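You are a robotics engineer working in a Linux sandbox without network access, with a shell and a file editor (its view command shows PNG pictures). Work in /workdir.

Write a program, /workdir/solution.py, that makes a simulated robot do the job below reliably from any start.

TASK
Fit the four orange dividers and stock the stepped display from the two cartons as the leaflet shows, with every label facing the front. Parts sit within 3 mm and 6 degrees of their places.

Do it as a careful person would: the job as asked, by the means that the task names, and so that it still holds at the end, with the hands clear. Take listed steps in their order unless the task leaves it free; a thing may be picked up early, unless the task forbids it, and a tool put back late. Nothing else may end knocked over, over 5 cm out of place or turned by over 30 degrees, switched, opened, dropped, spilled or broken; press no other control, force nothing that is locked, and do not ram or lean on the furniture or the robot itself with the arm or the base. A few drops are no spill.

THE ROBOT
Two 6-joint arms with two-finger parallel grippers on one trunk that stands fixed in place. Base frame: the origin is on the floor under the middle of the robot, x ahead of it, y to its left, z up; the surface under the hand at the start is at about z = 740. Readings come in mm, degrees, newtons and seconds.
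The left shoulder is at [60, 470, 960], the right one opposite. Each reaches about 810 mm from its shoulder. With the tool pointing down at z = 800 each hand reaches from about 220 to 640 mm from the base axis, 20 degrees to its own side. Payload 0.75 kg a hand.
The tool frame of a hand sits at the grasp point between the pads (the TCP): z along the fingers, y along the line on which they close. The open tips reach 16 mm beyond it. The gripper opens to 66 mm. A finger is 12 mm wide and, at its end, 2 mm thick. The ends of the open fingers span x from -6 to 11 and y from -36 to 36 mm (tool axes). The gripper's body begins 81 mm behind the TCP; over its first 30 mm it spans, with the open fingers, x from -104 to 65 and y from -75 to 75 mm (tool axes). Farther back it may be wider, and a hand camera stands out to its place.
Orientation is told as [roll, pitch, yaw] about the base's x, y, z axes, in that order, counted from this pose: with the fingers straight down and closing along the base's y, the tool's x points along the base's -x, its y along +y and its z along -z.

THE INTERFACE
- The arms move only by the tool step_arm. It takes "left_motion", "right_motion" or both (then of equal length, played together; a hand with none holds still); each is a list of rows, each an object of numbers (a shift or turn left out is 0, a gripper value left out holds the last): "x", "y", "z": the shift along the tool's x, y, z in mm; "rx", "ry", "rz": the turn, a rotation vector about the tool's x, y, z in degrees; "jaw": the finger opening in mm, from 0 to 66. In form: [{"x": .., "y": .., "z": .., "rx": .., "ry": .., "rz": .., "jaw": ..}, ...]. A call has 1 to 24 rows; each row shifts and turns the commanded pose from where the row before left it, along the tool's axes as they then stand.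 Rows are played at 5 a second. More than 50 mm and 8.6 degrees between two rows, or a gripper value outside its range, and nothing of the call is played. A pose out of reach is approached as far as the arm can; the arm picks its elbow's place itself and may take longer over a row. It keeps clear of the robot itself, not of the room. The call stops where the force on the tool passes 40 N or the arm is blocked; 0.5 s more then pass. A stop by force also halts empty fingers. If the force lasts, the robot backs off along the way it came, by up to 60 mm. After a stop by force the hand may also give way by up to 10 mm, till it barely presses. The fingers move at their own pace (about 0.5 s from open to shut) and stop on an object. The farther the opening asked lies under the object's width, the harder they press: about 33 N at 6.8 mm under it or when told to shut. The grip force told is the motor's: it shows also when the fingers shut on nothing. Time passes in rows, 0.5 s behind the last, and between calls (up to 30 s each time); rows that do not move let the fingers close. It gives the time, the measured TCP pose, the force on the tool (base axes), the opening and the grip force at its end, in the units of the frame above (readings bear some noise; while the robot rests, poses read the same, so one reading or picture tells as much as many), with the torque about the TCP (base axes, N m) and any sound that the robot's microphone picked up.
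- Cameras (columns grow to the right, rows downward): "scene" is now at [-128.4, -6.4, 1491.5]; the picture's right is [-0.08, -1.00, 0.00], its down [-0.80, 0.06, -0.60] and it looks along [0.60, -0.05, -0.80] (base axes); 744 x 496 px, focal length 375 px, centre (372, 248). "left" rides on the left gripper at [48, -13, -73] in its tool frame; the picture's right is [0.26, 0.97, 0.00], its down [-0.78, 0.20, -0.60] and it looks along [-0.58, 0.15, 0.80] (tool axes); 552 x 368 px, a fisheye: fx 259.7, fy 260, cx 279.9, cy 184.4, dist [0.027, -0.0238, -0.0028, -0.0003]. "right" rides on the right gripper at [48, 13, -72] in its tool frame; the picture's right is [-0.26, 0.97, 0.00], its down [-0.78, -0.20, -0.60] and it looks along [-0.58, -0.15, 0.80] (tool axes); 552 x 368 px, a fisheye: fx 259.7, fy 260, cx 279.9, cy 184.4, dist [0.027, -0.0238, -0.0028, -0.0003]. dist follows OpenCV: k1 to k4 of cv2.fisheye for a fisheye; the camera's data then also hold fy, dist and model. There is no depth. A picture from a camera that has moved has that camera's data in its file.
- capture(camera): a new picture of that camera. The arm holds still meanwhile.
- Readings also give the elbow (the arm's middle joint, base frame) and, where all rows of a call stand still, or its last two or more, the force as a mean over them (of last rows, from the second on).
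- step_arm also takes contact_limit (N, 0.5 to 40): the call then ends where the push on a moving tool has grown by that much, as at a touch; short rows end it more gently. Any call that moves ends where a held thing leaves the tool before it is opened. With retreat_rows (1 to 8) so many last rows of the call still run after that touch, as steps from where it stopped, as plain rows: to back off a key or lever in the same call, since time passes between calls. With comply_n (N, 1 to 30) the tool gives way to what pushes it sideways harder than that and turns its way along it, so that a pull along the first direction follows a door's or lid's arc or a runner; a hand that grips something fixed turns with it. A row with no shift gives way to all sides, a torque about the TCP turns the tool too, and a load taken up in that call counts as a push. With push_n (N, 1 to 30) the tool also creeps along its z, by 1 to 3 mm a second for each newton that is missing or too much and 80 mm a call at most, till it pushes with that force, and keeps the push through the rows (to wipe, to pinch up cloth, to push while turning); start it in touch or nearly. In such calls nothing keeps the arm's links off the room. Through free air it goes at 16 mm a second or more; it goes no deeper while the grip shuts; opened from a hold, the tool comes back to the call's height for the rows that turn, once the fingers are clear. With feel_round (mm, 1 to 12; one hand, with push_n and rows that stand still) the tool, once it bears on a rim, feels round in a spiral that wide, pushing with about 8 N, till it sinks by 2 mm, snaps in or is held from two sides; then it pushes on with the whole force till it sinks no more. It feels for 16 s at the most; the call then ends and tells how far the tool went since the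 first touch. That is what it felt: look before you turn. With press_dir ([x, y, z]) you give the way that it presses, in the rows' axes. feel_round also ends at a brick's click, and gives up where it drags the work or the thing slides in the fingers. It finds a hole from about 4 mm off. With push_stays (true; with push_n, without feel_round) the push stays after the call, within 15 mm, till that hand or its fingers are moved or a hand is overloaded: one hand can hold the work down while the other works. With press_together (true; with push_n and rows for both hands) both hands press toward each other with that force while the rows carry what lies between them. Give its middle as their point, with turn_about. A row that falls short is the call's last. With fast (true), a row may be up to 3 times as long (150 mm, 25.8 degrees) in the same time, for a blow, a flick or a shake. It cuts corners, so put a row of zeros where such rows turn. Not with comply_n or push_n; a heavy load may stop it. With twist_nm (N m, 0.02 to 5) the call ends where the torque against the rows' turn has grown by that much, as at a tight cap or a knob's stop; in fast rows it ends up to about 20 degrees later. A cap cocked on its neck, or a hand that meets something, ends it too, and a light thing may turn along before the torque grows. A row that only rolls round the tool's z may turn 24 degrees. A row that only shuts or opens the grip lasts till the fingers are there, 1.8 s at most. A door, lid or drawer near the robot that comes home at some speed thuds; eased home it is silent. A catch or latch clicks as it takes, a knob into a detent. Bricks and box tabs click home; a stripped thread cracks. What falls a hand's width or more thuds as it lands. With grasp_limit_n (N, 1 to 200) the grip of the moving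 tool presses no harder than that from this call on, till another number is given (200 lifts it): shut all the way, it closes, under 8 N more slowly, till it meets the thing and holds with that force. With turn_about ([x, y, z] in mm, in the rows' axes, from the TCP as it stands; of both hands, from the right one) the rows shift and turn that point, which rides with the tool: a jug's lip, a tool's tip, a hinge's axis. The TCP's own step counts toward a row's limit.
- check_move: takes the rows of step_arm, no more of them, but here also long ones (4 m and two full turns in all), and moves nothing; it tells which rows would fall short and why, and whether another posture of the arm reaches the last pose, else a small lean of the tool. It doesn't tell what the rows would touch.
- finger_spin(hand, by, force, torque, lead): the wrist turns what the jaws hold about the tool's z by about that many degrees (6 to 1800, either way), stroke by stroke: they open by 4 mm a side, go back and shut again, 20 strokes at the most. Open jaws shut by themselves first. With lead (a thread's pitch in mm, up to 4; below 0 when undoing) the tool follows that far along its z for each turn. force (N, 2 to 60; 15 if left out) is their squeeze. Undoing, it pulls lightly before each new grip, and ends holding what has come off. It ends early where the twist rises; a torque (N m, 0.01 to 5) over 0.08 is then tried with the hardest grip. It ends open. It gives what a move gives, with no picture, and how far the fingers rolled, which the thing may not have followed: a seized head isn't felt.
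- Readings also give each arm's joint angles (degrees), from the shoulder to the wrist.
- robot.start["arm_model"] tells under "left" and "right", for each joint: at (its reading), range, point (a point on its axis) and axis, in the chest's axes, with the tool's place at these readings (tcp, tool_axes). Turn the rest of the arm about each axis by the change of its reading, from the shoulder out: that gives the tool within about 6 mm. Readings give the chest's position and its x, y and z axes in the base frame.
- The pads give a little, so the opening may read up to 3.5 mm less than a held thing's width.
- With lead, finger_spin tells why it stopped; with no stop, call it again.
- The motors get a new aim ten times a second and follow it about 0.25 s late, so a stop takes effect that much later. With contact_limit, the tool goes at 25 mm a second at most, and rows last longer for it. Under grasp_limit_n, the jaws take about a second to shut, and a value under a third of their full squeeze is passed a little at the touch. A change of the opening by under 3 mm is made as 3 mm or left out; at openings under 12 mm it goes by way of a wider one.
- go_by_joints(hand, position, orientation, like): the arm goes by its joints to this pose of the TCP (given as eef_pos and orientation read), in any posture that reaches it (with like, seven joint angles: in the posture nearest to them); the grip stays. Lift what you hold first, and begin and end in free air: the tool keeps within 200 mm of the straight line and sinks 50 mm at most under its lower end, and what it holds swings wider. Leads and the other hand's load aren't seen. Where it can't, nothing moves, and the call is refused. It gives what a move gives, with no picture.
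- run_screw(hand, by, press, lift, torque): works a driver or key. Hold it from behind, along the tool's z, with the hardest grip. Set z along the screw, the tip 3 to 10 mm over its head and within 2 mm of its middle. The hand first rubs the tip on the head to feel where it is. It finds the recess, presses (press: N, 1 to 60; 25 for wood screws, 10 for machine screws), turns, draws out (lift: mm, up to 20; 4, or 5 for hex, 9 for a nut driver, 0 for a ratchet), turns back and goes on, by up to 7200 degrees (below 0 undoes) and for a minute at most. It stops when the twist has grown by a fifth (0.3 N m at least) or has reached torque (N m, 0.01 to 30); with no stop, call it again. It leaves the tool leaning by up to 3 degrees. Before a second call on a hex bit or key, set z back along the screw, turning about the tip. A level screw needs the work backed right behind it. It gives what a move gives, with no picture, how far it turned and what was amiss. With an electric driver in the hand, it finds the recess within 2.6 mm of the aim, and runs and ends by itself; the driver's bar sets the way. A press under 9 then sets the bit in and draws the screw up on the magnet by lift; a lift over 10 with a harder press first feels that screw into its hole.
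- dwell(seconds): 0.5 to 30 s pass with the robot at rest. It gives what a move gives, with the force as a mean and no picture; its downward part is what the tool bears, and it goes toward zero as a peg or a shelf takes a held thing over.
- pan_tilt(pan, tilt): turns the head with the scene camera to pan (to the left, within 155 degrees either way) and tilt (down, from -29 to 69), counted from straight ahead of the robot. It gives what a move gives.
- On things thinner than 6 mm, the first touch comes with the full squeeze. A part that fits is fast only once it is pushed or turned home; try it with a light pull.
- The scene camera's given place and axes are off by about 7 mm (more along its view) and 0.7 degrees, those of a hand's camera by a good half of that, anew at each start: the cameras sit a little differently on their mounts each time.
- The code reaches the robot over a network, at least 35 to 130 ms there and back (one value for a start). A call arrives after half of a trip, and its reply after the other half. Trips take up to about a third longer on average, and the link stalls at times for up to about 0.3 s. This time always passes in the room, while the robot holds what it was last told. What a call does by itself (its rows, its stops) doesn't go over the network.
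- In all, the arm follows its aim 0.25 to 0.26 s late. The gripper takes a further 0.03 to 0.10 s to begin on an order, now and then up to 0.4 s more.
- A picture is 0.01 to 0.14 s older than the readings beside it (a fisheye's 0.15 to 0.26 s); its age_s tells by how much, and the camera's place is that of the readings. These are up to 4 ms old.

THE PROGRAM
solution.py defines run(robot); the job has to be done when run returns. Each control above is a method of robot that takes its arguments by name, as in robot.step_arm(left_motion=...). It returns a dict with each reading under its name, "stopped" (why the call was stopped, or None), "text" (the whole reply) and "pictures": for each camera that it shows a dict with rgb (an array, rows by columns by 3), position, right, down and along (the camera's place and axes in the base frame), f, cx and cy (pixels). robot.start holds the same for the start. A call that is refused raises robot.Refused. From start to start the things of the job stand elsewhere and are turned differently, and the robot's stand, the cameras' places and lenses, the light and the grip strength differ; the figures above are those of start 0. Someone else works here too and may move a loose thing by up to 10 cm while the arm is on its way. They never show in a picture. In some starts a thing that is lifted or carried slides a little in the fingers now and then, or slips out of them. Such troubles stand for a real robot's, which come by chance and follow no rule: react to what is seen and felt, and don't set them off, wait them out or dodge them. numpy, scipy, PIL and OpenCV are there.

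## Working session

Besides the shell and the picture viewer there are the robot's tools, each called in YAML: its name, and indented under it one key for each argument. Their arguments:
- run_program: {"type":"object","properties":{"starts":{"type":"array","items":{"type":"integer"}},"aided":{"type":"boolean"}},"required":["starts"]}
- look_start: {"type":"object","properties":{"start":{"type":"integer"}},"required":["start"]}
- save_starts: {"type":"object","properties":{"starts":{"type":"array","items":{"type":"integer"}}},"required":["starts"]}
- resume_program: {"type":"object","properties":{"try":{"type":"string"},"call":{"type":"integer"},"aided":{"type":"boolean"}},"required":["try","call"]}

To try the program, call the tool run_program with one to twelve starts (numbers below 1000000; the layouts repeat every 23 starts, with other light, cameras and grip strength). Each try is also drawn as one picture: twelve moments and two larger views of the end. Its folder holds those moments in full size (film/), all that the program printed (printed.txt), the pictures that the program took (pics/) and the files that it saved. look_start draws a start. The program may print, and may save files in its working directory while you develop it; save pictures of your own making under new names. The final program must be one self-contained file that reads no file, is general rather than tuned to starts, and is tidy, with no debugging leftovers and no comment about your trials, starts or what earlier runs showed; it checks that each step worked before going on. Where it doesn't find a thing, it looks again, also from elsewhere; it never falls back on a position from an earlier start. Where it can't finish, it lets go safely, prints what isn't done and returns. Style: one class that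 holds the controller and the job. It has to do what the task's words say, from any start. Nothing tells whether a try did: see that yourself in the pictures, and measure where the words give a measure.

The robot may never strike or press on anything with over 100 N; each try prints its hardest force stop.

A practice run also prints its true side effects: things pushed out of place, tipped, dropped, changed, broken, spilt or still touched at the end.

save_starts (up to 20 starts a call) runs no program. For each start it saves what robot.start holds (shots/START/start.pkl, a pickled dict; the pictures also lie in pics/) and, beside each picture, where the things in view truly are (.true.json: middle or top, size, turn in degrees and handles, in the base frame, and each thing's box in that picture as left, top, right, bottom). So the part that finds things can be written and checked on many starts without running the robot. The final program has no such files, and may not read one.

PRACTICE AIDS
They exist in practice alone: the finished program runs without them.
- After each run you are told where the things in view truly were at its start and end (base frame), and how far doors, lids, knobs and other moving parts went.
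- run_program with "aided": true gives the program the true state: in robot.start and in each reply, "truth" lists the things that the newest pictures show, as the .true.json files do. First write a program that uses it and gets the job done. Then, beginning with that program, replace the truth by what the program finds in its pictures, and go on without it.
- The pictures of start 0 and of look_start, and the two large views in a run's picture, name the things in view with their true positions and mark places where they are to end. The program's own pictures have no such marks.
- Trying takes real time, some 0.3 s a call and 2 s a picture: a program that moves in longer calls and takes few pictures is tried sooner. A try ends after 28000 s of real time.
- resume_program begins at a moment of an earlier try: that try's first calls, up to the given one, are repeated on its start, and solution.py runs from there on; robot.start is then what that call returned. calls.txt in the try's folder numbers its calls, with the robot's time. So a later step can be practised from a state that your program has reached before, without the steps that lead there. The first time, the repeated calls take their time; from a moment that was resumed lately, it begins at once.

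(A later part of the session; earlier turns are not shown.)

```bash
cd /workdir/w; cat p8_job.py
```

```text
    # -------------------------------------------------------------- looking at a thing

    def on_display(self, thing):
        spot = carry(inverse(self.display.pose), thing.pose[:3, 3])
        return np.all((DISPLAY.low < spot)[:2] & (spot < DISPLAY.high)[:2])

    def surroundings(self, thing):
        """What may hide a standing thing; the slots of the rest are not known exactly enough to tell what they hide."""
        if thing.shape is not DIVIDER or self.on_display(thing):
            return self.obstacles(thing)
        return self.obstacles(thing) + [Record(shape=COLLAR, pose=pose((*thing.pose[:2, 3], self.display.pose[2, 3]), Z * heading(thing.pose)))]

    def stances(self, thing):
        """The poses in which to look for a thing; a divider may rest on the rim of its slot or lean in its mouth."""
        for place in self.places:
            slot = self.display.pose @ place.pose
            if thing.shape is place.shape is DIVIDER and norm(slot[:3, 3] - thing.pose[:3, 3]) < 25:
                tilts = ((0, 0, 0), (3, 6, -11), (-3, 6, 11), (0, 12, 0))
                return [slot @ pose((x, 0, z), Y * tilt) for x, z, tilt in tilts] + [leaning(slot, 18)]
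        return [thing.pose]

    def look(self, hand, thing, span, any_heading=False):
        """Finds a standing thing in a new picture; gives the fit, or None if it is not where it was thought to be."""
        view = self.snap(hand)
        shelved = self.on_display(thing)
        if shelved:
            self.register(view, self.obstacles())
        rise = 0.4 if shelved and thing.shape.labels else 2.5
        found = max((locate(view, Record(shape=thing.shape, pose=stance), self.surroundings(thing), span, rise, any_heading)
                     for stance in self.stances(thing)), key=lambda trial: trial.match)
        least_label, least_match = (0.85, 1.5 - found.label) if thing.shape is BOX else (0.65, 0.43)
        if found.label < least_label and found.match < least_match:
            return None
        if any_heading:
            thing.known = found.label > 0.6 or not thing.shape.labels
        thing.pose = found.pose
        if thing.shape.period == 180 or thing.shape is CAN and any_heading:
            toward = thing.pose[:3, 3] - shoulder(hand)
            if (thing.pose[:3, 0] @ toward if thing.shape is CAN else thing.pose[0, 0]) < 0:
                thing.pose = turned(thing.pose, 180)
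        return found

    def viewpoints(self, thing):
        """Hands and poses from which to see a thing, each with its cost and the spots on the thing that it sees."""
        form, scenery = thing.shape, self.obstacles()
        sides = ring(np.arange(0, 360, 15), 1, 1)
        spots = np.array([(*side * form.high[:2], form.high[2] * share) for side in sides for share in (0.2, 0.35, 0.5)])
        normals = np.repeat(np.c_[sides, np.zeros(len(sides))], 3, 0)
        if form is BOX:
            spots[::3, 2], normals[::3] = form.high[2], Z
        elif form is DIVIDER:
            spots[:, 2], normals = spots[:, 2] + 20, np.sign(normals.round(3)) * Y
        spots, normals = carry(thing.pose, spots), normals @ thing.pose[:3, :3].T
        middle, out = carry(thing.pose, form.middle), []
        for hand, mount in MOUNTS.items():
            for azimuth, pitch, distance in spread(range(-100, 101, 20), (-10, 0, 12, 28, 44), (150, 185, 220)):
                tool = tool_pose((0, 0, 0), azimuth, pitch)
                eye = middle - distance * (tool @ mount)[:3, 2]
                tool = shifted(tool, eye - (tool @ mount)[:3, 3])
                cost = self.strain(hand, tool) / 4 + distance / 300 + max(0, pitch - 12) / 25 + 0.2 * self.arms[hand].parked
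                if np.isfinite(cost):
                    facing = (normals * unit(eye - spots)).sum(1) > 0.35
                    clear = cast(eye, unit(spots - eye), scenery)[0] > norm(spots - eye) - 8
                    out.append(Record(hand=hand, tool=tool, cost=cost, sees=facing & clear))
        return out, 1 - 0.6 * normals[:, 0]

    def inspect(self, thing, span=15):
        """Looks at a thing from above and from several sides, till its place and its front are known."""
        options, interest = self.viewpoints(thing)
        seen = False
        for turn in range(5):
            options.sort(key=lambda option: option.cost - 1.5 * (option.sees @ interest / 20) ** 0.5)
            while options and self.clearance(options[0].hand, joints_for(options[0].hand, options[0].tool),
                                             OPEN, self.obstacles()) < 16:
                options.pop(0)
            if not options or turn == 3 and not seen:
                break
            best = options.pop(0)
            self.visit(best.hand, best.tool, OPEN)
            found = self.look(best.hand, thing, 7 if seen else span + 7 * turn, any_heading=not thing.known)
            seen = seen or bool(found)
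            if found and thing.known and (found.label > 0.5 or thing.shape not in ROUND):
                break
            interest = interest * np.where(best.sees, 0.15, 1)
        if not seen:
            raise Trouble(f'the {thing.shape.name} is not where it was')

    def watch_load(self, hand):
        """Sees how the held thing sits in the fingers, against a portrait that is taken while it still stands."""
        if not self.grips(hand):
            raise Trouble(f'the {hand} hand has lost its load')
        thing, view = self.arms[hand].held, self.snap(hand)
        thing.pose, scenery = view.tool @ thing.in_hand, self.obstacles(thing)
        if self.on_display(thing):
            self.register(view, scenery + [thing])
        if thing.portrait is None:
            spreads = (0.1, 0.5, 0.1, 1, 0.05, 1 if thing.shape is DIVIDER else 0.1)
            thing.pose = fit_held(view, thing.shape, thing.pose, carry(view.tool, thing.grasp.contact), scenery,
                                  (0.1, 1, 1, 4, 0.05, 2) if thing.shape is BOX else spreads, (9, 6, 6, 4, 3, 3)).pose
            thing.portrait = portrait(view, thing, scenery)
        else:
            thing.pose = view.pose @ inverse(thing.camera) @ thing.in_hand
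            thing.pose = locate_held(view, thing, scenery).pose
        thing.camera, thing.in_hand = inverse(view.tool) @ view.pose, inverse(view.tool) @ thing.pose

    # -------------------------------------------------------------- planning

    def stations(self, thing):
        """Poses at which a thing can be set down and taken anew: on the free table, or for a divider in its rest."""
        if thing.shape is DIVIDER:
            rests = [other for other in self.things if other.shape is REST]
            slots = [thing.pose @ pose(Y * REST_PITCH * count) for count in (-3, -2, -1, 1, 2, 3)]
            return [slot for slot in slots if gaps(carry(slot, X * [[-25], [25]]), rests).max() < 12
                    and gaps(carry(slot, DIVIDER.middle[None]), self.obstacles(thing, *rests))[0] > 15]
        spots = [(x, y, self.display.pose[2, 3]) for x in (300, 350, 400) for y in range(-300, 301, 75)]
        others = [self.display] + self.obstacles(thing)[2:]
        spots = [spot for spot in spots if gaps(spot + Z[None] * 10, others, 200)[0] > 45 + norm(thing.shape.high[:2])]
        return [pose(spot, Z * turn) for spot in spots for turn in range(-180, 180, 20)]

    def in_the_way(self, thing, frame):
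        """The goods and dividers that a thing would overlap at this pose."""
        points = carry(frame, np.vstack([thing.shape.edge, thing.shape.edge / 2 + thing.shape.middle / 2]))
        return [other for other in self.obstacles(thing) if other.shape in GOODS and gaps(points, [other]).min() < -3]

    def lying_on(self, thing):
        above = self.in_the_way(thing, shifted(thing.pose, 10 * Z))
        return [other for other in above if other.pose[2, 3] > thing.pose[2, 3] + 20]

    def room(self, hand, thing, tool, grasp, jaw):
        """The least gap between the hand and other things as it comes to a thing or leaves it."""
        poses = np.array([tool, backed(tool, grasp, STAND_OFF / 2), backed(tool, grasp), shifted(tool, Z * LIFT / 2)])
        return min(self.clearance(hand, joints, jaw, self.obstacles(thing)) for joints in joints_for(hand, poses))

    def opening(self, hand, thing, tool, grasp):
        """The opening that keeps the fingers farthest from both the thing and its neighbours."""
        jaws = np.minimum(grasp.width + np.array([10, 14, 18, 24]), OPEN)
        return max(jaws, key=lambda jaw: min((jaw - grasp.width) / 2, self.room(hand, thing, tool, grasp, jaw) + jaw / 100))

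    def plan(self, thing, goal, direct=True):
        """The first leg of the cheapest way to take a thing to its goal, directly or by a station on the table.

        A fallen bottle is stood up on any station first.
        """
        form, stations = thing.shape, self.stations(thing)
        if self.lying_on(thing) or direct and not form.upright and self.in_the_way(thing, goal):
            return None
        goals = [station @ inverse(form.own) for station in stations] if form.upright else [goal]
        frames, split = np.array([thing.pose] + goals + stations), 1 + len(goals)
        options = [(hand, grasp) for hand in SIDES for grasp in form.grasps]
        costs = np.full((len(frames), len(options)), np.inf)
        for rows in (slice(split), slice(split, None)):
            for hand, columns in zip(SIDES, np.split(np.arange(len(options)), 2)):
                useful = np.isfinite(costs[:split, columns]).any(0) | (rows.stop == split)
                strains = self.strain(hand, frames[rows, None, None] @ form.tools[useful]) @ (1, 0.25, 0.25)
                costs[rows, columns[useful]] = strains + np.array([grasp.cost / 2 for grasp in form.grasps])[useful]
        useful = np.flatnonzero(np.isfinite(costs[:split]).any(0))
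        options, costs, checked = [options[k] for k in useful], costs[:, useful], set()
        while options and goals:
            first, second = costs[0] + costs, costs[1:split].min(0) + costs
            totals = first.min(1) + np.r_[np.inf, np.full(len(goals), 0 if direct else np.inf), second[split:].min(1) + 1.5]
            best = totals.argmin()
            if not np.isfinite(totals[best]):
                break
            there, onward = first[best].argmin(), second[best].argmin()
            fresh = {(0, there), (best, there)}
            if best >= split:
                fresh |= {(best, onward), (1 + costs[1:split, onward].argmin(), onward)}
            if fresh <= checked:
                hand, grasp = options[there]
                return Record(thing=thing, hand=hand, grasp=grasp, target=frames[best], last=best < split, cost=totals[best])
            for row, column in fresh - checked:
                hand, grasp = options[column]
                gap = self.room(hand, thing, frames[row] @ grasp.tool, grasp, grasp.width + 11)
                costs[row, column] += np.inf if gap < 0.5 else max(0, 11 - gap) ** 2 / 35 + 3 * max(0, 3 - gap)
            checked |= fresh
        return None

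    def plan_leaning(self, thing, slot):
        """The plan with the least lean that brings a divider well within reach of a far slot."""
        for roll in range(6, 22, 2):
            if self.plan(thing, leaning(slot, roll - 1)):
                return self.plan(thing, leaning(slot, roll))
        return None

    # -------------------------------------------------------------- taking and setting down

    def pick(self, hand, thing, grasp):
        arm, form = self.arms[hand], thing.shape
        tool = thing.pose @ grasp.tool
        self.visit(hand, backed(tool, grasp), self.opening(hand, thing, tool, grasp))
        if not self.look(hand, thing, 7):
            raise Trouble(f'the {form.name} is not where it was')
        tool = thing.pose @ grasp.tool
        if joints_for(hand, tool)[1] - self.errors[OWN[hand]][1] > COMMAND_RANGE[1][1] + 0.5:
            raise Trouble(f'the {form.name} is out of reach')
        self.glide(hand, backed(tool, grasp, 0.6 * STAND_OFF), stride=7)
        for again in range(4):
            self.glide(hand, backed(tool, grasp, 8), tool, stride=5 if again else 8)
            miss = difference(self.tool(hand), tool)[:3] @ tool[:3, :3]
            self.trace('reach', miss.round(1))  # DEV
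            if np.all(np.abs(miss) < (2.5, 1.5, 2.5)):
                break
        if norm(miss) > 8:
            raise Trouble(f'the fingers do not get round the {form.name}')
        self.send(hand, [], 0, rest=7, grasp_limit_n=form.squeeze)
        if abs(arm.jaw - grasp.width + 1.5) > (6 if grasp.width > 10 else 2.2):
            raise Trouble(f'the fingers closed to {arm.jaw} mm on the {form.name}')
        here = self.tool(hand)
        arm.held, thing.in_hand = thing, inverse(here) @ thing.pose
        thing.in_hand[1, 3] -= carry(thing.in_hand @ grasp.tool, grasp.contact)[1]
        thing.grasp, thing.origin, thing.portrait = grasp, thing.pose, None
        self.watch_load(hand)

    def holding(self, hand, grasp, target):
        """The tool pose that sets the held thing upright on the target, or leaning where the hand has no room for that."""
        thing, planned = self.arms[hand].held, target @ grasp.tool
        exact, jaw = target @ inverse(thing.in_hand), self.arms[hand].jaw + 10
        wanted = min(self.room(hand, thing, planned, grasp, jaw) - 2, 6)
        for share in (0, 0.25, 0.5, 0.75, 1):
            tool = nudged(exact, np.r_[0, 0, 0, share * difference(exact, planned)[3:]], target[:3, 3])
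            tool[2, 3] += foot(thing.shape, target)[2] - foot(thing.shape, tool @ thing.in_hand)[2]
            if np.isfinite(self.strain(hand, tool)) and self.room(hand, thing, tool, grasp, jaw) > wanted:
                break
        return tool

    def miss(self, hand, target):
        """How far the foot of the held thing is from the target."""
        thing = self.arms[hand].held
        return foot(thing.shape, target) - foot(thing.shape, self.tool(hand) @ thing.in_hand)

    def hover(self, hand, grasp, target, tolerance):
        """Lowers the held thing again and again, till it is seen to hang just over the target."""
        thing, over = self.arms[hand].held, shifted(target, Z * 1.2)
        if norm(difference(self.tool(hand) @ thing.in_hand, target)) > 10:
            self.bring(hand, target @ grasp.tool, LIFT)
            self.glide(hand, shifted(self.holding(hand, grasp, target), Z * 14))
        tool = self.holding(hand, grasp, over)

        def within(slack):
            miss = self.miss(hand, over)
            self.trace('hop', miss.round(1), difference(self.tool(hand), tool)[3:].round(1))  # DEV
            return norm(miss[:2]) < tolerance + slack and abs(miss[2]) < 1.1 + tolerance / 8 + slack

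        for hop in range(30):
            self.glide(hand, shifted(tool, Z * 7), tool, stride=4.6)
            if within(0.06 * hop) or hop % 4 == 3:
                self.send(hand, [], rest=1)
                self.watch_load(hand)
                if within(0.06 * hop + 0.4):
< truncated lines 251-265 >
...r(hand, stage), arm.jaw, self.obstacles(arm.held), arm.held), 4)
                    for stage in stages]
            self.glide(hand, stages[np.argmax(room + np.arange(3))], rest=0)
        self.visit(hand, pulled_in(hand, shifted(tool, Z * height)))
        self.watch_load(hand)

    def insert(self, hand, grasp, target):
        """Takes a divider to its slot and lets go of it once it is seen to have sunk in, and not beside it."""
        thing = self.arms[hand].held
        if lean(target) > 3 and norm(difference(self.tool(hand) @ thing.in_hand, target)) < 10:
            return self.shove(hand, grasp, target)
        self.bring(hand, target @ grasp.tool, LIFT + 20)
        for aside in (0, 0, 1.5, -1.5, 0, 2.5, -2.5):
            if self.swung(thing) < 14:
                self.glide(hand, shifted(self.holding(hand, grasp, target), Z * (SLOT_DEPTH + 14)), rest=3)
                self.watch_load(hand)
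            if self.swung(thing) >= 14:
                self.tip_back(hand, grasp, self.swung(thing))
                self.bring(hand, target @ grasp.tool, LIFT + 20)
            elif self.sink(hand, grasp, target @ pose(aside * Y)):
                self.watch_load(hand)
                if abs(self.miss(hand, target) @ target[:3, 1]) < 5:
                    return self.shove(hand, grasp, self.settled(thing))
        raise Trouble('the divider does not go into its slot')

    def swung(self, thing):
        """By how many degrees a held divider has swung nose down in the fingers."""
        return difference(inverse(thing.grasp.tool), thing.in_hand)[4]

    def sink(self, hand, grasp, target):
        """Lowers a divider a few times and works it to and fro; tells whether it went down as deep as a slot."""
        tool, offset = self.holding(hand, grasp, target), np.zeros(3)
        self.glide(hand, shifted(tool, Z * (SLOT_DEPTH + 6)), stride=4, free=False)
        for hop in range(4):
            rises = SLOT_DEPTH + np.array([7, 2, -7][hop == 0:])
            self.glide(hand, *(shifted(tool, offset + Z * rise) for rise in rises), stride=4.6, free=False)
            miss = self.miss(hand, target)
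            self.trace('hop', miss.round(1), difference(self.tool(hand), tool)[3:].round(1))  # DEV
            if -miss[2] < SLOT_DEPTH - 3 or hop >= 2 and abs(miss @ target[:3, 1]) < 2:
                sways = (0,) if hop < 2 else (0, 4, -5, 0)
                self.glide(hand, *(shifted(tool, offset / 2 + sway * target[:3, 0] - Z * 4) for sway in sways),
                           stride=4, rest=3, free=False)
                self.trace('seat', self.miss(hand, target).round(1))  # DEV
                if self.miss(hand, target)[2] > -4:
                    return True
            offset[:2] = np.clip(offset + 0.5 * miss, -4, 4)[:2]
        return False

    def settled(self, thing):
        """A divider's pose moved along its slot toward the lower end, if the other end rests on the slot's rim."""
        slope = thing.pose[2, 0]
        return shifted(thing.pose, -7 * np.sign(slope) * (abs(slope) > 0.06) * thing.pose[:3, 0] * [1, 1, 0])

    def shove(self, hand, grasp, target):
        """Slides the held divider along its slot to the target, and lets it drop in."""
        tool = target @ inverse(self.arms[hand].held.in_hand)
        if norm(difference(self.tool(hand), tool)) > 3:
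            self.glide(hand, tool, stride=3, free=False)
        self.release(hand, grasp, target)

    def lean_in(self, hand, grasp, target):
        """Sets a divider leaning into the mouth of a far slot, and rights it with one finger so that it drops in."""
        arm, inward = self.arms[hand], -SIDES[hand]
        for _ in range(6):
            self.hover(hand, grasp, shifted(target, Z * 6), 0.8)
            self.glide(hand, shifted(self.tool(hand), -8 * Z), stride=3, rest=3, free=False)
            self.watch_load(hand)
            self.trace('dip', self.miss(hand, target).round(1), arm.held.pose[2, :2])  # DEV
            if self.miss(hand, target)[2] > -2 and abs(arm.held.pose[2, 0]) < 0.05:
                break
        else:
            raise Trouble('the divider misses its slot')
        slot = self.stances(arm.held)[0]
        tools = np.array([slot @ tool_pose((-18, inward, 38), inward * azimuth, 60) @ pose((0, inward * 7, -FINGERTIP))
                          for azimuth in range(8, 36, 2)])
        tool = tools[np.isfinite(self.strain(hand, tools)).argmax()]
        self.send(hand, [], 14, rest=2)
        arm.held.pose, arm.held = slot, None
        self.glide(hand, tool, stride=3, free=False)
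        self.glide(hand, backed(tool, grasp), rest=3)

    def tip_back(self, hand, grasp, swing):
        """Draws a divider that has swung nose down over the lip of the back tier, which turns it back in the fingers."""
        thing, strokes = self.arms[hand].held, []
        pivot = carry(inverse(thing.in_hand), grasp.contact)
        for y in (-170, -90, -47, -5, 70, 120, 170):
            lip = self.display.pose @ pose((BACK_LIP[0], y, BACK_LIP[1]))
            frames = [lip @ pose(turn=Y * angle) @ pose(-24 * X) for angle in np.linspace(swing, 0, 8)]
            tools = np.array([pose(carry(frame, pivot), (lip @ grasp.tool)[:3, :3]) @ pose(-grasp.contact) for frame in frames])
            gap = min(self.clearance(hand, joints, 4, self.obstacles(thing)) for joints in joints_for(hand, tools))
            if gap > 5 and not self.in_the_way(thing, frames[-1]):
                strokes.append((self.strain(hand, tools).max(), y, tools, frames[-1]))
        if not strokes or not np.isfinite(min(strokes)[0]):
            raise Trouble('the divider has swung round in the fingers')
        tools, level = min(strokes)[2:]
        self.visit(hand, pulled_in(hand, shifted(tools[0], 25 * X + 30 * Z)))
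        self.glide(hand, shifted(tools[0], 25 * X + 2 * Z), *tools, shifted(tools[-1], -3 * Z), stride=4, free=False)
        thing.in_hand = inverse(tools[-1]) @ level

    def release(self, hand, grasp, target):
        arm = self.arms[hand]
        thing, here = arm.held, self.tool(hand)
        left_at = here @ thing.in_hand
        if lean(target) > 45:
            left_at, target = left_at @ thing.shape.own, target @ thing.shape.own
            thing.shape, thing.known = thing.shape.upright, False
        thing.pose = pose((*left_at[:2, 3], target[2, 3]), Z * heading(left_at))
        self.send(hand, [], self.opening(hand, thing, here, grasp), rest=3)
        arm.held = None
        self.glide(hand, backed(here, grasp), rest=3)

    # -------------------------------------------------------------- the job

    def is_home(self, thing, place, tolerance):
        """Whether a thing is within so many millimetres and twice as many degrees of a place; a slot guides its divider."""
        off = difference(self.display.pose @ place.pose, thing.pose)
        if thing.shape is DIVIDER:
            return norm(off[:2]) < 3.5 and abs(off[2]) < 2.5 and abs(thing.pose[2, 0]) < 0.06 and abs(thing.pose[1, 0]) < 0.1
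        return thing.shape is place.shape and norm(off[:2]) < tolerance and abs(off[2]) < 3 and abs(off[5]) < 2 * tolerance

    def choose(self, place):
        """Gives the place one of the free things of its kind, so that the others can reach their places too."""
        places = [other for other in self.places if other.shape is place.shape and other.thing is None]
        taken = [other.thing for other in self.places]
        free = [thing for thing in self.things if thing.shape.name == place.shape.name and thing not in taken]
        if not free:
            raise Trouble(f'no {place.shape.name} is in sight')
        costs = np.zeros((len(places), len(free)))
        for row, column in np.ndindex(costs.shape if len(free) > 1 else (0, 0)):
            goal = self.display.pose @ places[row].pose
            leg = self.plan(free[column], goal)
            cost = 0 if norm(free[column].pose[:3, 3] - goal[:3, 3]) < 25 else 5 + (leg.cost if leg else 30)
            costs[row, column] = 1.5 * cost - 200 if places[row] is place else cost
        pairs = dict(zip(*linear_sum_assignment(costs)))
        place.thing = free[pairs[places.index(place)]]

    def make_room(self, thing, goal):
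        """Plans to set aside what takes up a thing's goal, lies on the thing or keeps the hand from it."""
        near = [other for other in self.obstacles(thing) if other.shape in GOODS and not other.home
                and norm(other.pose[:2, 3] - thing.pose[:2, 3]) < 150]
        near.sort(key=lambda other: other.pose[0, 3] / 2 + norm(other.pose[:2, 3] - thing.pose[:2, 3]) - other.shape.high[2])
        for other in self.in_the_way(thing, goal) + self.lying_on(thing) + near:
            place = next(place for place in self.places[::-1]
                         if place.shape.name == other.shape.name and place.thing in (None, other))
            other.home = False
            if not other.known:
                self.inspect(other)
            if leg := self.plan(other, self.display.pose @ place.pose, direct=False):
                return leg
        raise Trouble(f'the {thing.shape.name} cannot be brought to its place')

    def fill(self, place):
        """Brings a thing to the place, and takes it up again till it is seen to stand there exactly."""
        if place.thing is None:
            self.choose(place)
        thing, correction, misses = place.thing, np.zeros(6), 0
        for _ in range(10):
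            if not thing.known:
                self.inspect(thing)
            if self.is_home(thing, place, min(1.2 + 0.2 * misses, 2.3)):
                thing.home = True
                return
            goal = self.display.pose @ place.pose
            close = thing.shape is not DIVIDER and norm(difference(thing.pose, goal)) < 10
            caught = thing.shape is DIVIDER and abs(thing.pose[2, 0]) > 0.06 and norm(difference(thing.pose, goal)[:3]) < 15
            leg = caught and misses < 3 and self.plan(thing, self.settled(thing)) or self.plan(thing, nudged(goal, correction))
            far = not leg and thing.shape is DIVIDER and self.plan_leaning(thing, goal)
            leg = leg or far or self.make_room(thing, goal)
            self.trace('leg', leg)  # DEV
            self.pick(leg.hand, leg.thing, leg.grasp)
            if leg.thing.shape is not DIVIDER:
                self.put(leg.hand, leg.grasp, leg.target, 0.7 if leg.last else 6)
            else:
                (self.lean_in if far and leg.last else self.insert)(leg.hand, leg.grasp, leg.target)
            if leg.last:
                self.inspect(thing, 7)
                correction += close * np.clip(difference(thing.pose, goal), -3, 3) * [0.4, 0.4, 0, 0, 0, 0.4]
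                misses += 1
        raise Trouble(f'the {place.shape.name} does not stay in its place')

    def list_places(self):
        """The places in the leaflet's order, and within each of its steps the farthest first."""
        def distance(place):
            return min(norm((self.display.pose @ place.pose)[:2, 3] - shoulder(hand)[:2]) for hand in SIDES)

        steps = [[Record(shape=form, pose=pose(spot), thing=None, troubles=0) for form, *spot in step] for step in STEPS]
        self.places = [place for step in steps for place in sorted(step, key=distance, reverse=True)]

    def open_places(self):
        return [place for place in self.places if not (place.thing and place.thing.home)]

    def recheck(self):
        """Looks once more at everything in the display."""
        for place in self.places:
            if place.thing and place.thing.home:
                place.thing.home = False
                self.inspect(place.thing, 7)
                place.thing.home = self.is_home(place.thing, place, 2.6)

    def grips(self, hand):
        """Whether the thing that the hand took is still between its fingers."""
        arm = self.arms[hand]
        return arm.held and arm.jaw > (0.6 * arm.held.grasp.width if arm.held.shape is not DIVIDER else SHUT)

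    def let_go(self, hand):
        """Puts what the hand still holds back, or else on the table, and takes the hand clear."""
        arm = self.arms[hand]
        thing = arm.held
        for attempt in range(4):
            with suppress(Trouble):
                if arm.held:
                    self.send(hand, [], rest=8)
                if self.grips(hand):
                    spare = sorted(self.stations(thing), key=lambda spot: self.strain(hand, spot @ thing.grasp.tool))
                    self.glide(hand, raised(hand, self.tool(hand), 25), free=False)
                    set_down = self.insert if thing.shape is DIVIDER else self.put
                    set_down(hand, thing.grasp, spare[0] if spare and attempt else thing.origin)
        if arm.held and arm.jaw > SHUT:
            with suppress(Trouble):
                self.send(hand, [shifted(arm.aim, -Z * depth) for depth in range(10, 250, 10)], contact_limit=8)
        if not arm.parked:
            if arm.held:
                self.things.remove(thing)
            here, arm.held = self.tool(hand), None
            self.send(hand, [], min(max(arm.jaw + 12, 30), OPEN), rest=3)
            if self.clearance(hand, self.joints(hand), arm.jaw, self.obstacles()) < 40:
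                with suppress(Trouble):
                    self.glide(hand, raised(hand, here @ pose(-20 * Z), 30), free=False)
        self.park(hand)

    def work(self):
        """Fills the places in their order; after any trouble it frees the hands and surveys the table anew."""
        checked = fresh = False
        for _ in range(60):
            waiting = [place for place in self.open_places() if place.troubles < 5]
            if not waiting and checked:
                return
            try:
                if not fresh:
                    for hand in SIDES:
                        self.let_go(hand)
                    self.survey()
                    fresh = True
                if waiting:
                    checked = False
                    self.fill(waiting[0])
                else:
                    self.recheck()
                    checked = True
            except Trouble as trouble:
                print(f'Looking again: {trouble}.')
                fresh = False
                for place in waiting[:1]:
                    place.troubles += 1

    def run(self):
        try:
            self.find_display()
            self.survey(close=False)
            for hand in SIDES:
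                self.calibrate(hand)
            self.list_places()
            self.work()
        except Trouble as trouble:
            print(f'Giving up with nothing done: {trouble}.')
        for hand in SIDES:
            try:
                self.let_go(hand)
            except Trouble as trouble:
                print(f'The {hand} hand may not be clear: {trouble}.')
        for place in self.open_places():
            print(f'Not done: the {place.shape.name} at {place.pose[:2, 3]} in the display.')
```

```bash
cd /workdir/w; sed -n 248,268p p8_job.py; cat p7_robot.py
```

```text
                self.send(hand, [], rest=1)
                self.watch_load(hand)
                if within(0.06 * hop + 0.4):
                    return
                tool = self.holding(hand, grasp, over)
        raise Trouble(f'the {thing.shape.name} cannot be set down')

    def put(self, hand, grasp, target, tolerance=6):
        self.hover(hand, grasp, target, tolerance)
        self.release(hand, grasp, target)

    def bring(self, hand, tool, height):
        """Lifts the held thing as far as there is room, carries it to so high over a pose of the tool, and looks at it."""
        arm, here = self.arms[hand], self.tool(hand)
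        rest = arm.held.origin[2, 3] + LIFT - (here @ arm.held.in_hand)[2, 3]
        if rest > 10:
            stages = [raised(hand, here, rest * share) for share in (1 / 3, 2 / 3, 1)]
            room = [min(self.clearance(hand, joints_for(hand, stage), arm.jaw, self.obstacles(arm.held), arm.held), 4)
                    for stage in stages]
            self.glide(hand, stages[np.argmax(room + np.arange(3))], rest=0)
        self.visit(hand, pulled_in(hand, shifted(tool, Z * height)))


# ------------------------------------------------------------------ the robot and its job

# What is calibrated: the display's x, y, z and heading, and for each arm its joints' offsets,
# their give under load and the camera's seat on the hand.
OWN = {'left': slice(4, 19), 'right': slice(19, 34)}
ERROR_SPREAD = np.array([15, 15, 2, 1.5] + [1, 1, 1, 2.5, 2.5, 2.5, 0.1, 0.2, 0.4, 4, 4, 4, 0.4, 0.4, 0.4] * 2)
SIGHTING_NOISE = np.diag(np.square([0.25, 0.25, 0.25, 0.06, 0.06, 0.06]))
# Views for the calibration: ahead of and beside the display's origin, height, azimuth inward, pitch.
CALIBRATION_VIEWS = ((-70, 130, 240, 10, 0), (-30, 40, 165, 0, 0), (20, 170, 180, 50, 0), (0, 0, 150, 40, 25),
                     (-70, 60, 125, -20, 15), (-50, 120, 120, 0, 40), (10, 50, 130, 70, 35), (-40, 20, 115, 0, 55))
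# Views for the survey: x, y to the arm's side, height, azimuth outward, pitch.
SURVEY_VIEWS = ((350, 170, 1010, -35, -8), (460, 270, 1010, 40, 0), (520, 480, 1010, -40, 0))


class Trouble(Exception):
    """A step did not work out."""


class Stocker:
    def __init__(self, robot):
        self.robot = robot
        self.arms = {hand: Record(bias=np.zeros(6), doubt=1, way=np.zeros(6), held=None, parked=False, lost=False)
                     for hand in SIDES}
        self.errors, self.sightings = np.zeros(len(ERROR_SPREAD)), []
        self.display = Record(shape=DISPLAY, pose=pose((520, 0, TABLE)))
        self.display_guess = self.display.pose
        self.things, self.places = [], []
        self.note(robot.start)
        for hand, arm in self.arms.items():
            arm.aim = arm.read
            arm.mount = inverse(arm.read) @ make_view(robot.start['pictures'][hand]).pose

    def call(self, control, **arguments):
        try:
            return getattr(self.robot, control)(**arguments)
        except self.robot.Refused as refusal:
            raise Trouble(f'{control} was refused: {refusal}') from refusal

    # -------------------------------------------------------------- where the hands truly are

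    def note(self, reply):
        for hand, arm in self.arms.items():
            turn = Rotation.from_euler('xyz', reply[hand + '_orientation'], degrees=True).as_matrix()
            arm.read = pose(reply[hand + '_eef_pos'], turn * [-1, 1, -1])
            arm.jaw = reply[hand + '_grip_width']
            arm.posture = {name: list(reply[f'{hand}_{key}']) for name, key in (
                ('position', 'eef_pos'), ('orientation', 'orientation'), ('like', 'joint angles'))}

    def slack(self, hand, torques, errors):
        """True joint angles less the read ones."""
        own = errors[OWN[hand]]
        return own[:6] + torques * [0, own[6], own[7], own[8], own[8], 0]

    def tool(self, hand, read=None, errors=None):
        joints = joints_for(hand, self.arms[hand].read if read is None else read)
        torques = loads(chain(hand, joints))
        return chain(hand, joints + self.slack(hand, torques, self.errors if errors is None else errors))[-1]

    def misfit(self, sighting, errors):
        """How far a camera was seen to be from where the calibration puts it."""
        mount = nudged(self.arms[sighting.hand].mount, errors[OWN[sighting.hand]][9:])
        if sighting.read is None:
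            return difference(mount, sighting.camera)
        display = nudged(self.display_guess, np.r_[errors[:3], 0, 0, errors[3]])
        return difference(self.tool(sighting.hand, sighting.read, errors) @ mount, display @ sighting.camera)

    def learn(self, hand, read, camera, evidence):
        """Adds a camera pose as seen against the display, or with no reading against the fingers."""
        sighting = Record(hand=hand, read=read, camera=camera,
                          weight=np.linalg.solve(np.eye(6) + evidence @ SIGHTING_NOISE, evidence))
        self.sightings.append(sighting)
        for each in self.sightings if len(self.sightings) % 8 == 0 else [sighting]:
            now = self.misfit(each, self.errors)
            each.rates = np.zeros((6, len(self.errors)))
            for k in np.r_[:4, OWN[each.hand]]:
                each.rates[:, k] = (now - self.misfit(each, self.errors + 0.01 * np.eye(len(self.errors))[k])) / 0.01
        for _ in range(2):
            matrix, vector = np.diag(1 / ERROR_SPREAD ** 2), -self.errors / ERROR_SPREAD ** 2
            for each in self.sightings:
                off = self.misfit(each, self.errors)
                trust = 1 / (1 + off @ each.weight @ off / 30) if hasattr(each, 'settled') else 1
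                matrix += trust * each.rates.T @ each.weight @ each.rates
                vector += trust * each.rates.T @ each.weight @ off
            self.errors = self.errors + np.linalg.solve(matrix, vector)
            sighting.settled = True
        self.display.pose = nudged(self.display_guess, np.r_[self.errors[:3], 0, 0, self.errors[3]])

    # -------------------------------------------------------------- pictures

    def fingers(self, hand, tool):
        return [Record(shape=form, pose=tool @ pose(Y * side * self.arms[hand].jaw / 2)) for side, form in FINGERS.items()]

    def snap(self, hand):
        """A picture by the hand's camera, posed by the calibration."""
        view, arm = make_view(self.call('capture', camera=hand)['pictures'][hand]), self.arms[hand]
        view.read, view.tool = arm.read, self.tool(hand)
        view.pose = view.guess = view.tool @ nudged(arm.mount, self.errors[OWN[hand]][9:])
        view.blockers = self.fingers(hand, view.tool)
        return view

    def register(self, view, scenery):
        """Corrects a picture's pose by the display in it; a large correction has to match clearly better."""
        trials = []
        for shift, turn, wide, bonus in ((1.5, 0.3, (), 0.06), (2, 0.5, (12, 12), 0)):
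            view.pose, view.firm = view.guess, firmness(*[shift] * 3, *[turn] * 3)
            fit([view], [self.display], [], scenery, wide + (8, 8, 6, 4, 3, 2, 2))
            trials.append((self.display.match + bonus, view.pose))
        view.pose = max(trials, key=lambda trial: trial[0])[1]

    def sight_fingers(self, hand):
        view = self.snap(hand)
        view.pose = view.guess = inverse(view.tool) @ view.pose
        view.firm, view.blockers = firmness(5, 5, 5, 0.4, 0.4, 0.4), []
        fingers = self.fingers(hand, np.eye(4))
        shifts = spread(*[np.arange(-12, 12.1, 1.5)] * 3)
        scores = sum(edge_scores(view, one, [other], np.array([shifted(one.pose, -shift) for shift in shifts]), 4)
                     for one, other in (fingers, fingers[::-1]))
        view.pose = shifted(view.pose, shifts[scores.argmax()])
        fit([view], fingers, [], fingers, (8, 8, 8, 5, 5, 5, 3, 3, 3, 2, 2))
        if min(finger.match for finger in fingers) > 0.3:
            self.learn(hand, None, view.pose, view.evidence / 2)
        return fingers

    def sight_display(self, hand):
        view = self.snap(hand)
        scenery, outcomes = self.obstacles(), []
        known = sum(s.hand == hand and s.read is not None for s in self.sightings)
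        starts = [view.pose]
        if known < 3:
            eye, span = view.pose[:3, 3], np.linspace(-1, 1, 15) * (3 if known else 7)
            options = np.array([nudged(self.display.pose, np.r_[0, 0, 0, a, b, c], eye)
                                for a in span for b in span for c in span[::2]])
            starts += [self.display.pose @ inverse(option) @ view.pose for option in likely_displays(view, options)]
        for view.guess in starts:
            view.pose, view.firm = view.guess, firmness(8, 8, 8, 2, 2, 2)
            fit([view], [self.display], [], scenery, (9, 9, 6, 6, 3, 3, 2, 2))
            outcomes.append((self.display.match, view.pose, view.evidence))
        match, camera, evidence = max(outcomes, key=lambda outcome: outcome[0])
        if match > 0.45:
            self.learn(hand, view.read, inverse(self.display.pose) @ camera, evidence)
        return match > 0.45

    # -------------------------------------------------------------- moving

    def send(self, hand, aims, jaw=None, rest=0, **options):
        """Plays poses as the motors count them, then rests for some rows."""
        arm, rows = self.arms[hand], []
        for aim in aims:
            step = difference(arm.aim, aim)
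            count = int(max(norm(step[:3]) / 49, norm(step[3:]) / 8.4)) + 1
            for _ in range(count):
                local = step.reshape(2, 3) @ arm.aim[:3, :3] / count
                rows.append(dict(zip(('x', 'y', 'z', 'rx', 'ry', 'rz'), local.ravel().tolist())))
                arm.aim = nudged(arm.aim, step / count)
        rows += [{'x': 0.0} for _ in range(rest if rows or rest else 1)]
        if jaw is not None:
            rows[0]['jaw'] = float(np.clip(jaw, 0, OPEN))
        for first in range(0, len(rows), 24):
            reply = self.call('step_arm', **{hand + '_motion': rows[first:first + 24]}, **options)
            self.note(reply)
            if reply['stopped'] or 'out of reach' in reply['text']:
                arm.aim, arm.lost = arm.read, True
                print(reply['text'][:400])  # DEV
                raise Trouble(f"the {hand} arm stopped: {reply['stopped'] or 'out of reach'}")

    def follow(self, hand, path, jaw=None, rest=2, free=True):
        """Takes the arm through true joint angles, leading each joint by what holds it back.

        What is left of the error after a move in free air goes into the lead of the next.
        """
        arm, aims, start = self.arms[hand], [], self.joints(hand)
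        for before, joints in zip([start, *path], path):
            torques = loads(chain(hand, joints), arm.held.shape.weight if arm.held else 0)
            was, arm.way = arm.way, np.clip(arm.way + (joints - before) / 0.25, -1, 1)
            lead = drag(torques) * arm.way - sag(torques) - self.slack(hand, torques, self.errors) + arm.bias
            for aim in [before] * int(abs(arm.way[1] - was[1]) > 1.2) + [joints]:
                aims.append(chain(hand, np.clip(aim + lead, *COMMAND_RANGE))[-1])
        self.send(hand, aims, jaw, rest)
        arm.doubt = min(arm.doubt + 0.2 + np.abs(path[-1] - start).max() / 20, 2)
        if rest and free:
            gain = arm.doubt / (arm.doubt + 1)
            arm.bias = np.clip(arm.bias + gain * (path[-1] - self.joints(hand)), -3.5, 3.5)
            arm.doubt *= 1 - gain

    def glide(self, hand, *goals, stride=9, jaw=None, rest=2, free=True):
        """Takes the tool along straight lines."""
        poses = [self.tool(hand)]
        for goal in goals:
            start, step = poses[-1], difference(poses[-1], goal)
            count = int(max(norm(step[:3]), 3 * norm(step[3:])) / stride) + 1
            poses += [between(start, goal, share) for share in np.arange(1, count + 1) / count]
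        self.follow(hand, joints_for(hand, np.array(poses[1:])), jaw, rest, free)

    def strain(self, hand, tools):
        return strain(joints_for(hand, tools) - self.errors[OWN[hand]][:6])

    def joints(self, hand):
        return joints_for(hand, self.tool(hand))

    def obstacles(self, *but):
        shelf = Record(shape=FURNITURE, pose=self.display.pose)
        return [shelf, self.display] + [thing for thing in self.things if not any(thing is other for other in but)]

    def clearance(self, hand, joints, jaw, obstacles, load=None):
        """The least gap between the room and the arm with the thing that it carries."""
        frames = chain(hand, joints)
        points = arm_points(frames, jaw)
        if load is not None:
            points = np.vstack([points, carry(frames[-1] @ load.in_hand, load.shape.edge[::4])])
        return gaps(points, obstacles + [BASE]).min()

    def swing(self, hand, start, goal, gap_at, least):
        """Joint angles from start to goal in steps that are the shorter the closer things are, and the risk."""
        shift = norm(chain(hand, goal)[-1][:3, 3] - chain(hand, start)[-1][:3, 3])
        length = max(shift, 4 * np.abs(goal - start).max(), 8 * np.abs(goal - start)[:2].max(), 1)
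        path, share, risk = [], 0, 0
        while share < 1:
            gap = gap_at(start + share * (goal - start))
            stride = min(np.clip(0.8 * gap, 7, 32), 12 + share * length, 5 + 0.5 * (1 - share) * length)
            risk += stride * (40 * np.exp(-max(gap, -3) / 6) if gap > least else 1000)
            share = min(1, share + stride / length)
            path.append(start + share * (goal - start))
        return path, length + risk

    def travel(self, hand, goal, jaw=None, rest=2):
        """Takes the tool, and what it holds, to a pose by the clearest way."""
        arm, here = self.arms[hand], self.tool(hand)
        gap_at = partial(self.clearance, hand, jaw=max(jaw or 0, arm.jaw), obstacles=self.obstacles(arm.held), load=arm.held)
        steps = [Z * rise - X * back for rise in (0, 45, 95, 150, 230) for back in (0, 90) if rise or back]
        nodes = [here, goal]
        for end in (here, goal):
            dodges = [(-25, 0, 25), (0, 25, 25), (0, -25, 25)] if gap_at(joints_for(hand, end)) < 8 else []
            nodes += [pulled_in(hand, shifted(end, step)) for step in steps + dodges]
        joints = joints_for(hand, np.array(nodes))
        least = min(3, gap_at(joints[0]), gap_at(joints[1])) - 2
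        costs = 60 + norm(np.array(nodes)[:, None, :3, 3] - np.array(nodes)[:, :3, 3])
        costs[:, 2:][:, ~np.isfinite(self.strain(hand, np.array(nodes[2:])))] = np.inf
        paths = {}
        while (way := cheapest_way(costs)) and (fresh := [edge for edge in zip(way, way[1:]) if edge not in paths]):
            for a, b in fresh:
                paths[a, b], cost = self.swing(hand, joints[a], joints[b], gap_at, least)
                costs[a, b] = 60 + cost
        if not way or costs[way[:-1], way[1:]].sum() > 8000:
            raise Trouble(f'the {hand} hand has no clear way')
        arm.parked = False
        for edge in zip(way, way[1:]):
            self.follow(hand, paths[edge], jaw, rest if edge[1] == 1 else 0)

    def park(self, hand):
        """Takes the arm out of the way; there, after a stop, it is given a known aim again."""
        arm = self.arms[hand]
        if not arm.parked:
            self.travel(hand, tool_pose((320, 590 * SIDES[hand], 1050), 0, 0), rest=0)
            arm.parked = True
        if arm.lost:
            arm.aim, arm.lost, arm.bias = arm.read, False, np.zeros(6)
            self.note(self.call('go_by_joints', hand=hand, **arm.posture))

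    def visit(self, hand, goal, jaw=None):
        """Travels with the other arm out of the way, and comes to rest for a picture."""
        self.park('left' if hand == 'right' else 'right')
        self.travel(hand, goal, jaw, rest=3)

    # -------------------------------------------------------------- getting to know the place

    def overview(self):
        """A picture by the head's camera with both arms out of its way."""
        for hand in SIDES:
            self.park(hand)
        return make_view(self.call('capture', camera='scene')['pictures']['scene'])

    def find_display(self):
        options = np.array([pose((x, y, TABLE), Z * turn) for x in range(420, 660, 3)
                            for y in range(-200, 201, 6) for turn in (-6, -3, 0, 3, 6)])
        for pan, tilt in ((0, 44), (0, 52), (12, 44), (-12, 44)):
            self.call('pan_tilt', pan=pan, tilt=tilt)
            view = self.overview()
            trials = []
            for option in likely_displays(view, options):
                display = Record(shape=DISPLAY, pose=option, guess=option, firm=firmness(30, 30, 0.01, 0.01, 0.01, 4))
                view.pose, view.firm = view.guess, firmness(8, 8, 12, 1, 1, 1)
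                fit([view], [display], [display], [display], (5, 5, 5, 3, 3, 2, 2))
                trials.append((display, view.pose))
            display, camera = max(trials, key=lambda trial: trial[0].match)
            if display.match > 0.5:
                self.display, self.display_guess, self.head = display, display.pose, inverse(display.pose) @ camera
                return
        raise Trouble('the display is not in sight')

    def survey(self, close=True):
        """Finds everything that is not yet in its place, by the head's camera and, if close, by those of the hands."""
        view = self.overview()
        view.pose = view.guess = self.display.pose @ self.head
        view.firm, views = firmness(4, 4, 4, 0.4, 0.4, 0.4), [view]
        before, wanted = [thing for thing in self.things if not thing.home], list(STOCK)
        self.things = [thing for thing in self.things if thing.home]
        fit(views, [self.display], [], self.obstacles(), (5, 5, 3, 3, 2, 2))
        for hand, side in SIDES.items() if close else ():
            for x, y, z, azimuth, pitch in SURVEY_VIEWS:
                self.visit(hand, pulled_in(hand, tool_pose((x, y * side, z), azimuth * side, pitch)), OPEN)
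                views.append(self.snap(hand))
        for thing in self.things:
            wanted.remove(thing.shape)
        expected = []
        for form in wanted:
            expected.append(next((thing for thing in before if thing.shape is form and thing not in expected), None))
        self.things += find_things(views, wanted, self.obstacles(), expected)
        for place in self.places:
            place.thing = place.thing if place.thing in self.things else None

    def calibrate(self, hand):
        """Learns an arm's errors from views of its own fingers and of the display; views that fail are taken again."""
        side, views = SIDES[hand], list(CALIBRATION_VIEWS)
        self.travel(hand, tool_pose((340, 200 * side, 1020), -20 * side, -10))
        for jaw in (OPEN, 40, 14):
            self.send(hand, [], jaw, rest=2)
            self.sight_fingers(hand)
        for ahead, beside, height, azimuth, pitch in CALIBRATION_VIEWS * 2:
            if (ahead, beside, height, azimuth, pitch) in views:
                spot = self.display.pose @ tool_pose((ahead, beside * side, height), -azimuth * side, pitch)
                with suppress(Trouble):
                    self.travel(hand, pulled_in(hand, spot), jaw=OPEN, rest=3)
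                    if self.sight_display(hand):
                        views.remove((ahead, beside, height, azimuth, pitch))
        self.park(hand)
        if len(views) > len(CALIBRATION_VIEWS) / 2:
            raise Trouble(f'the {hand} camera does not make out the display')
```

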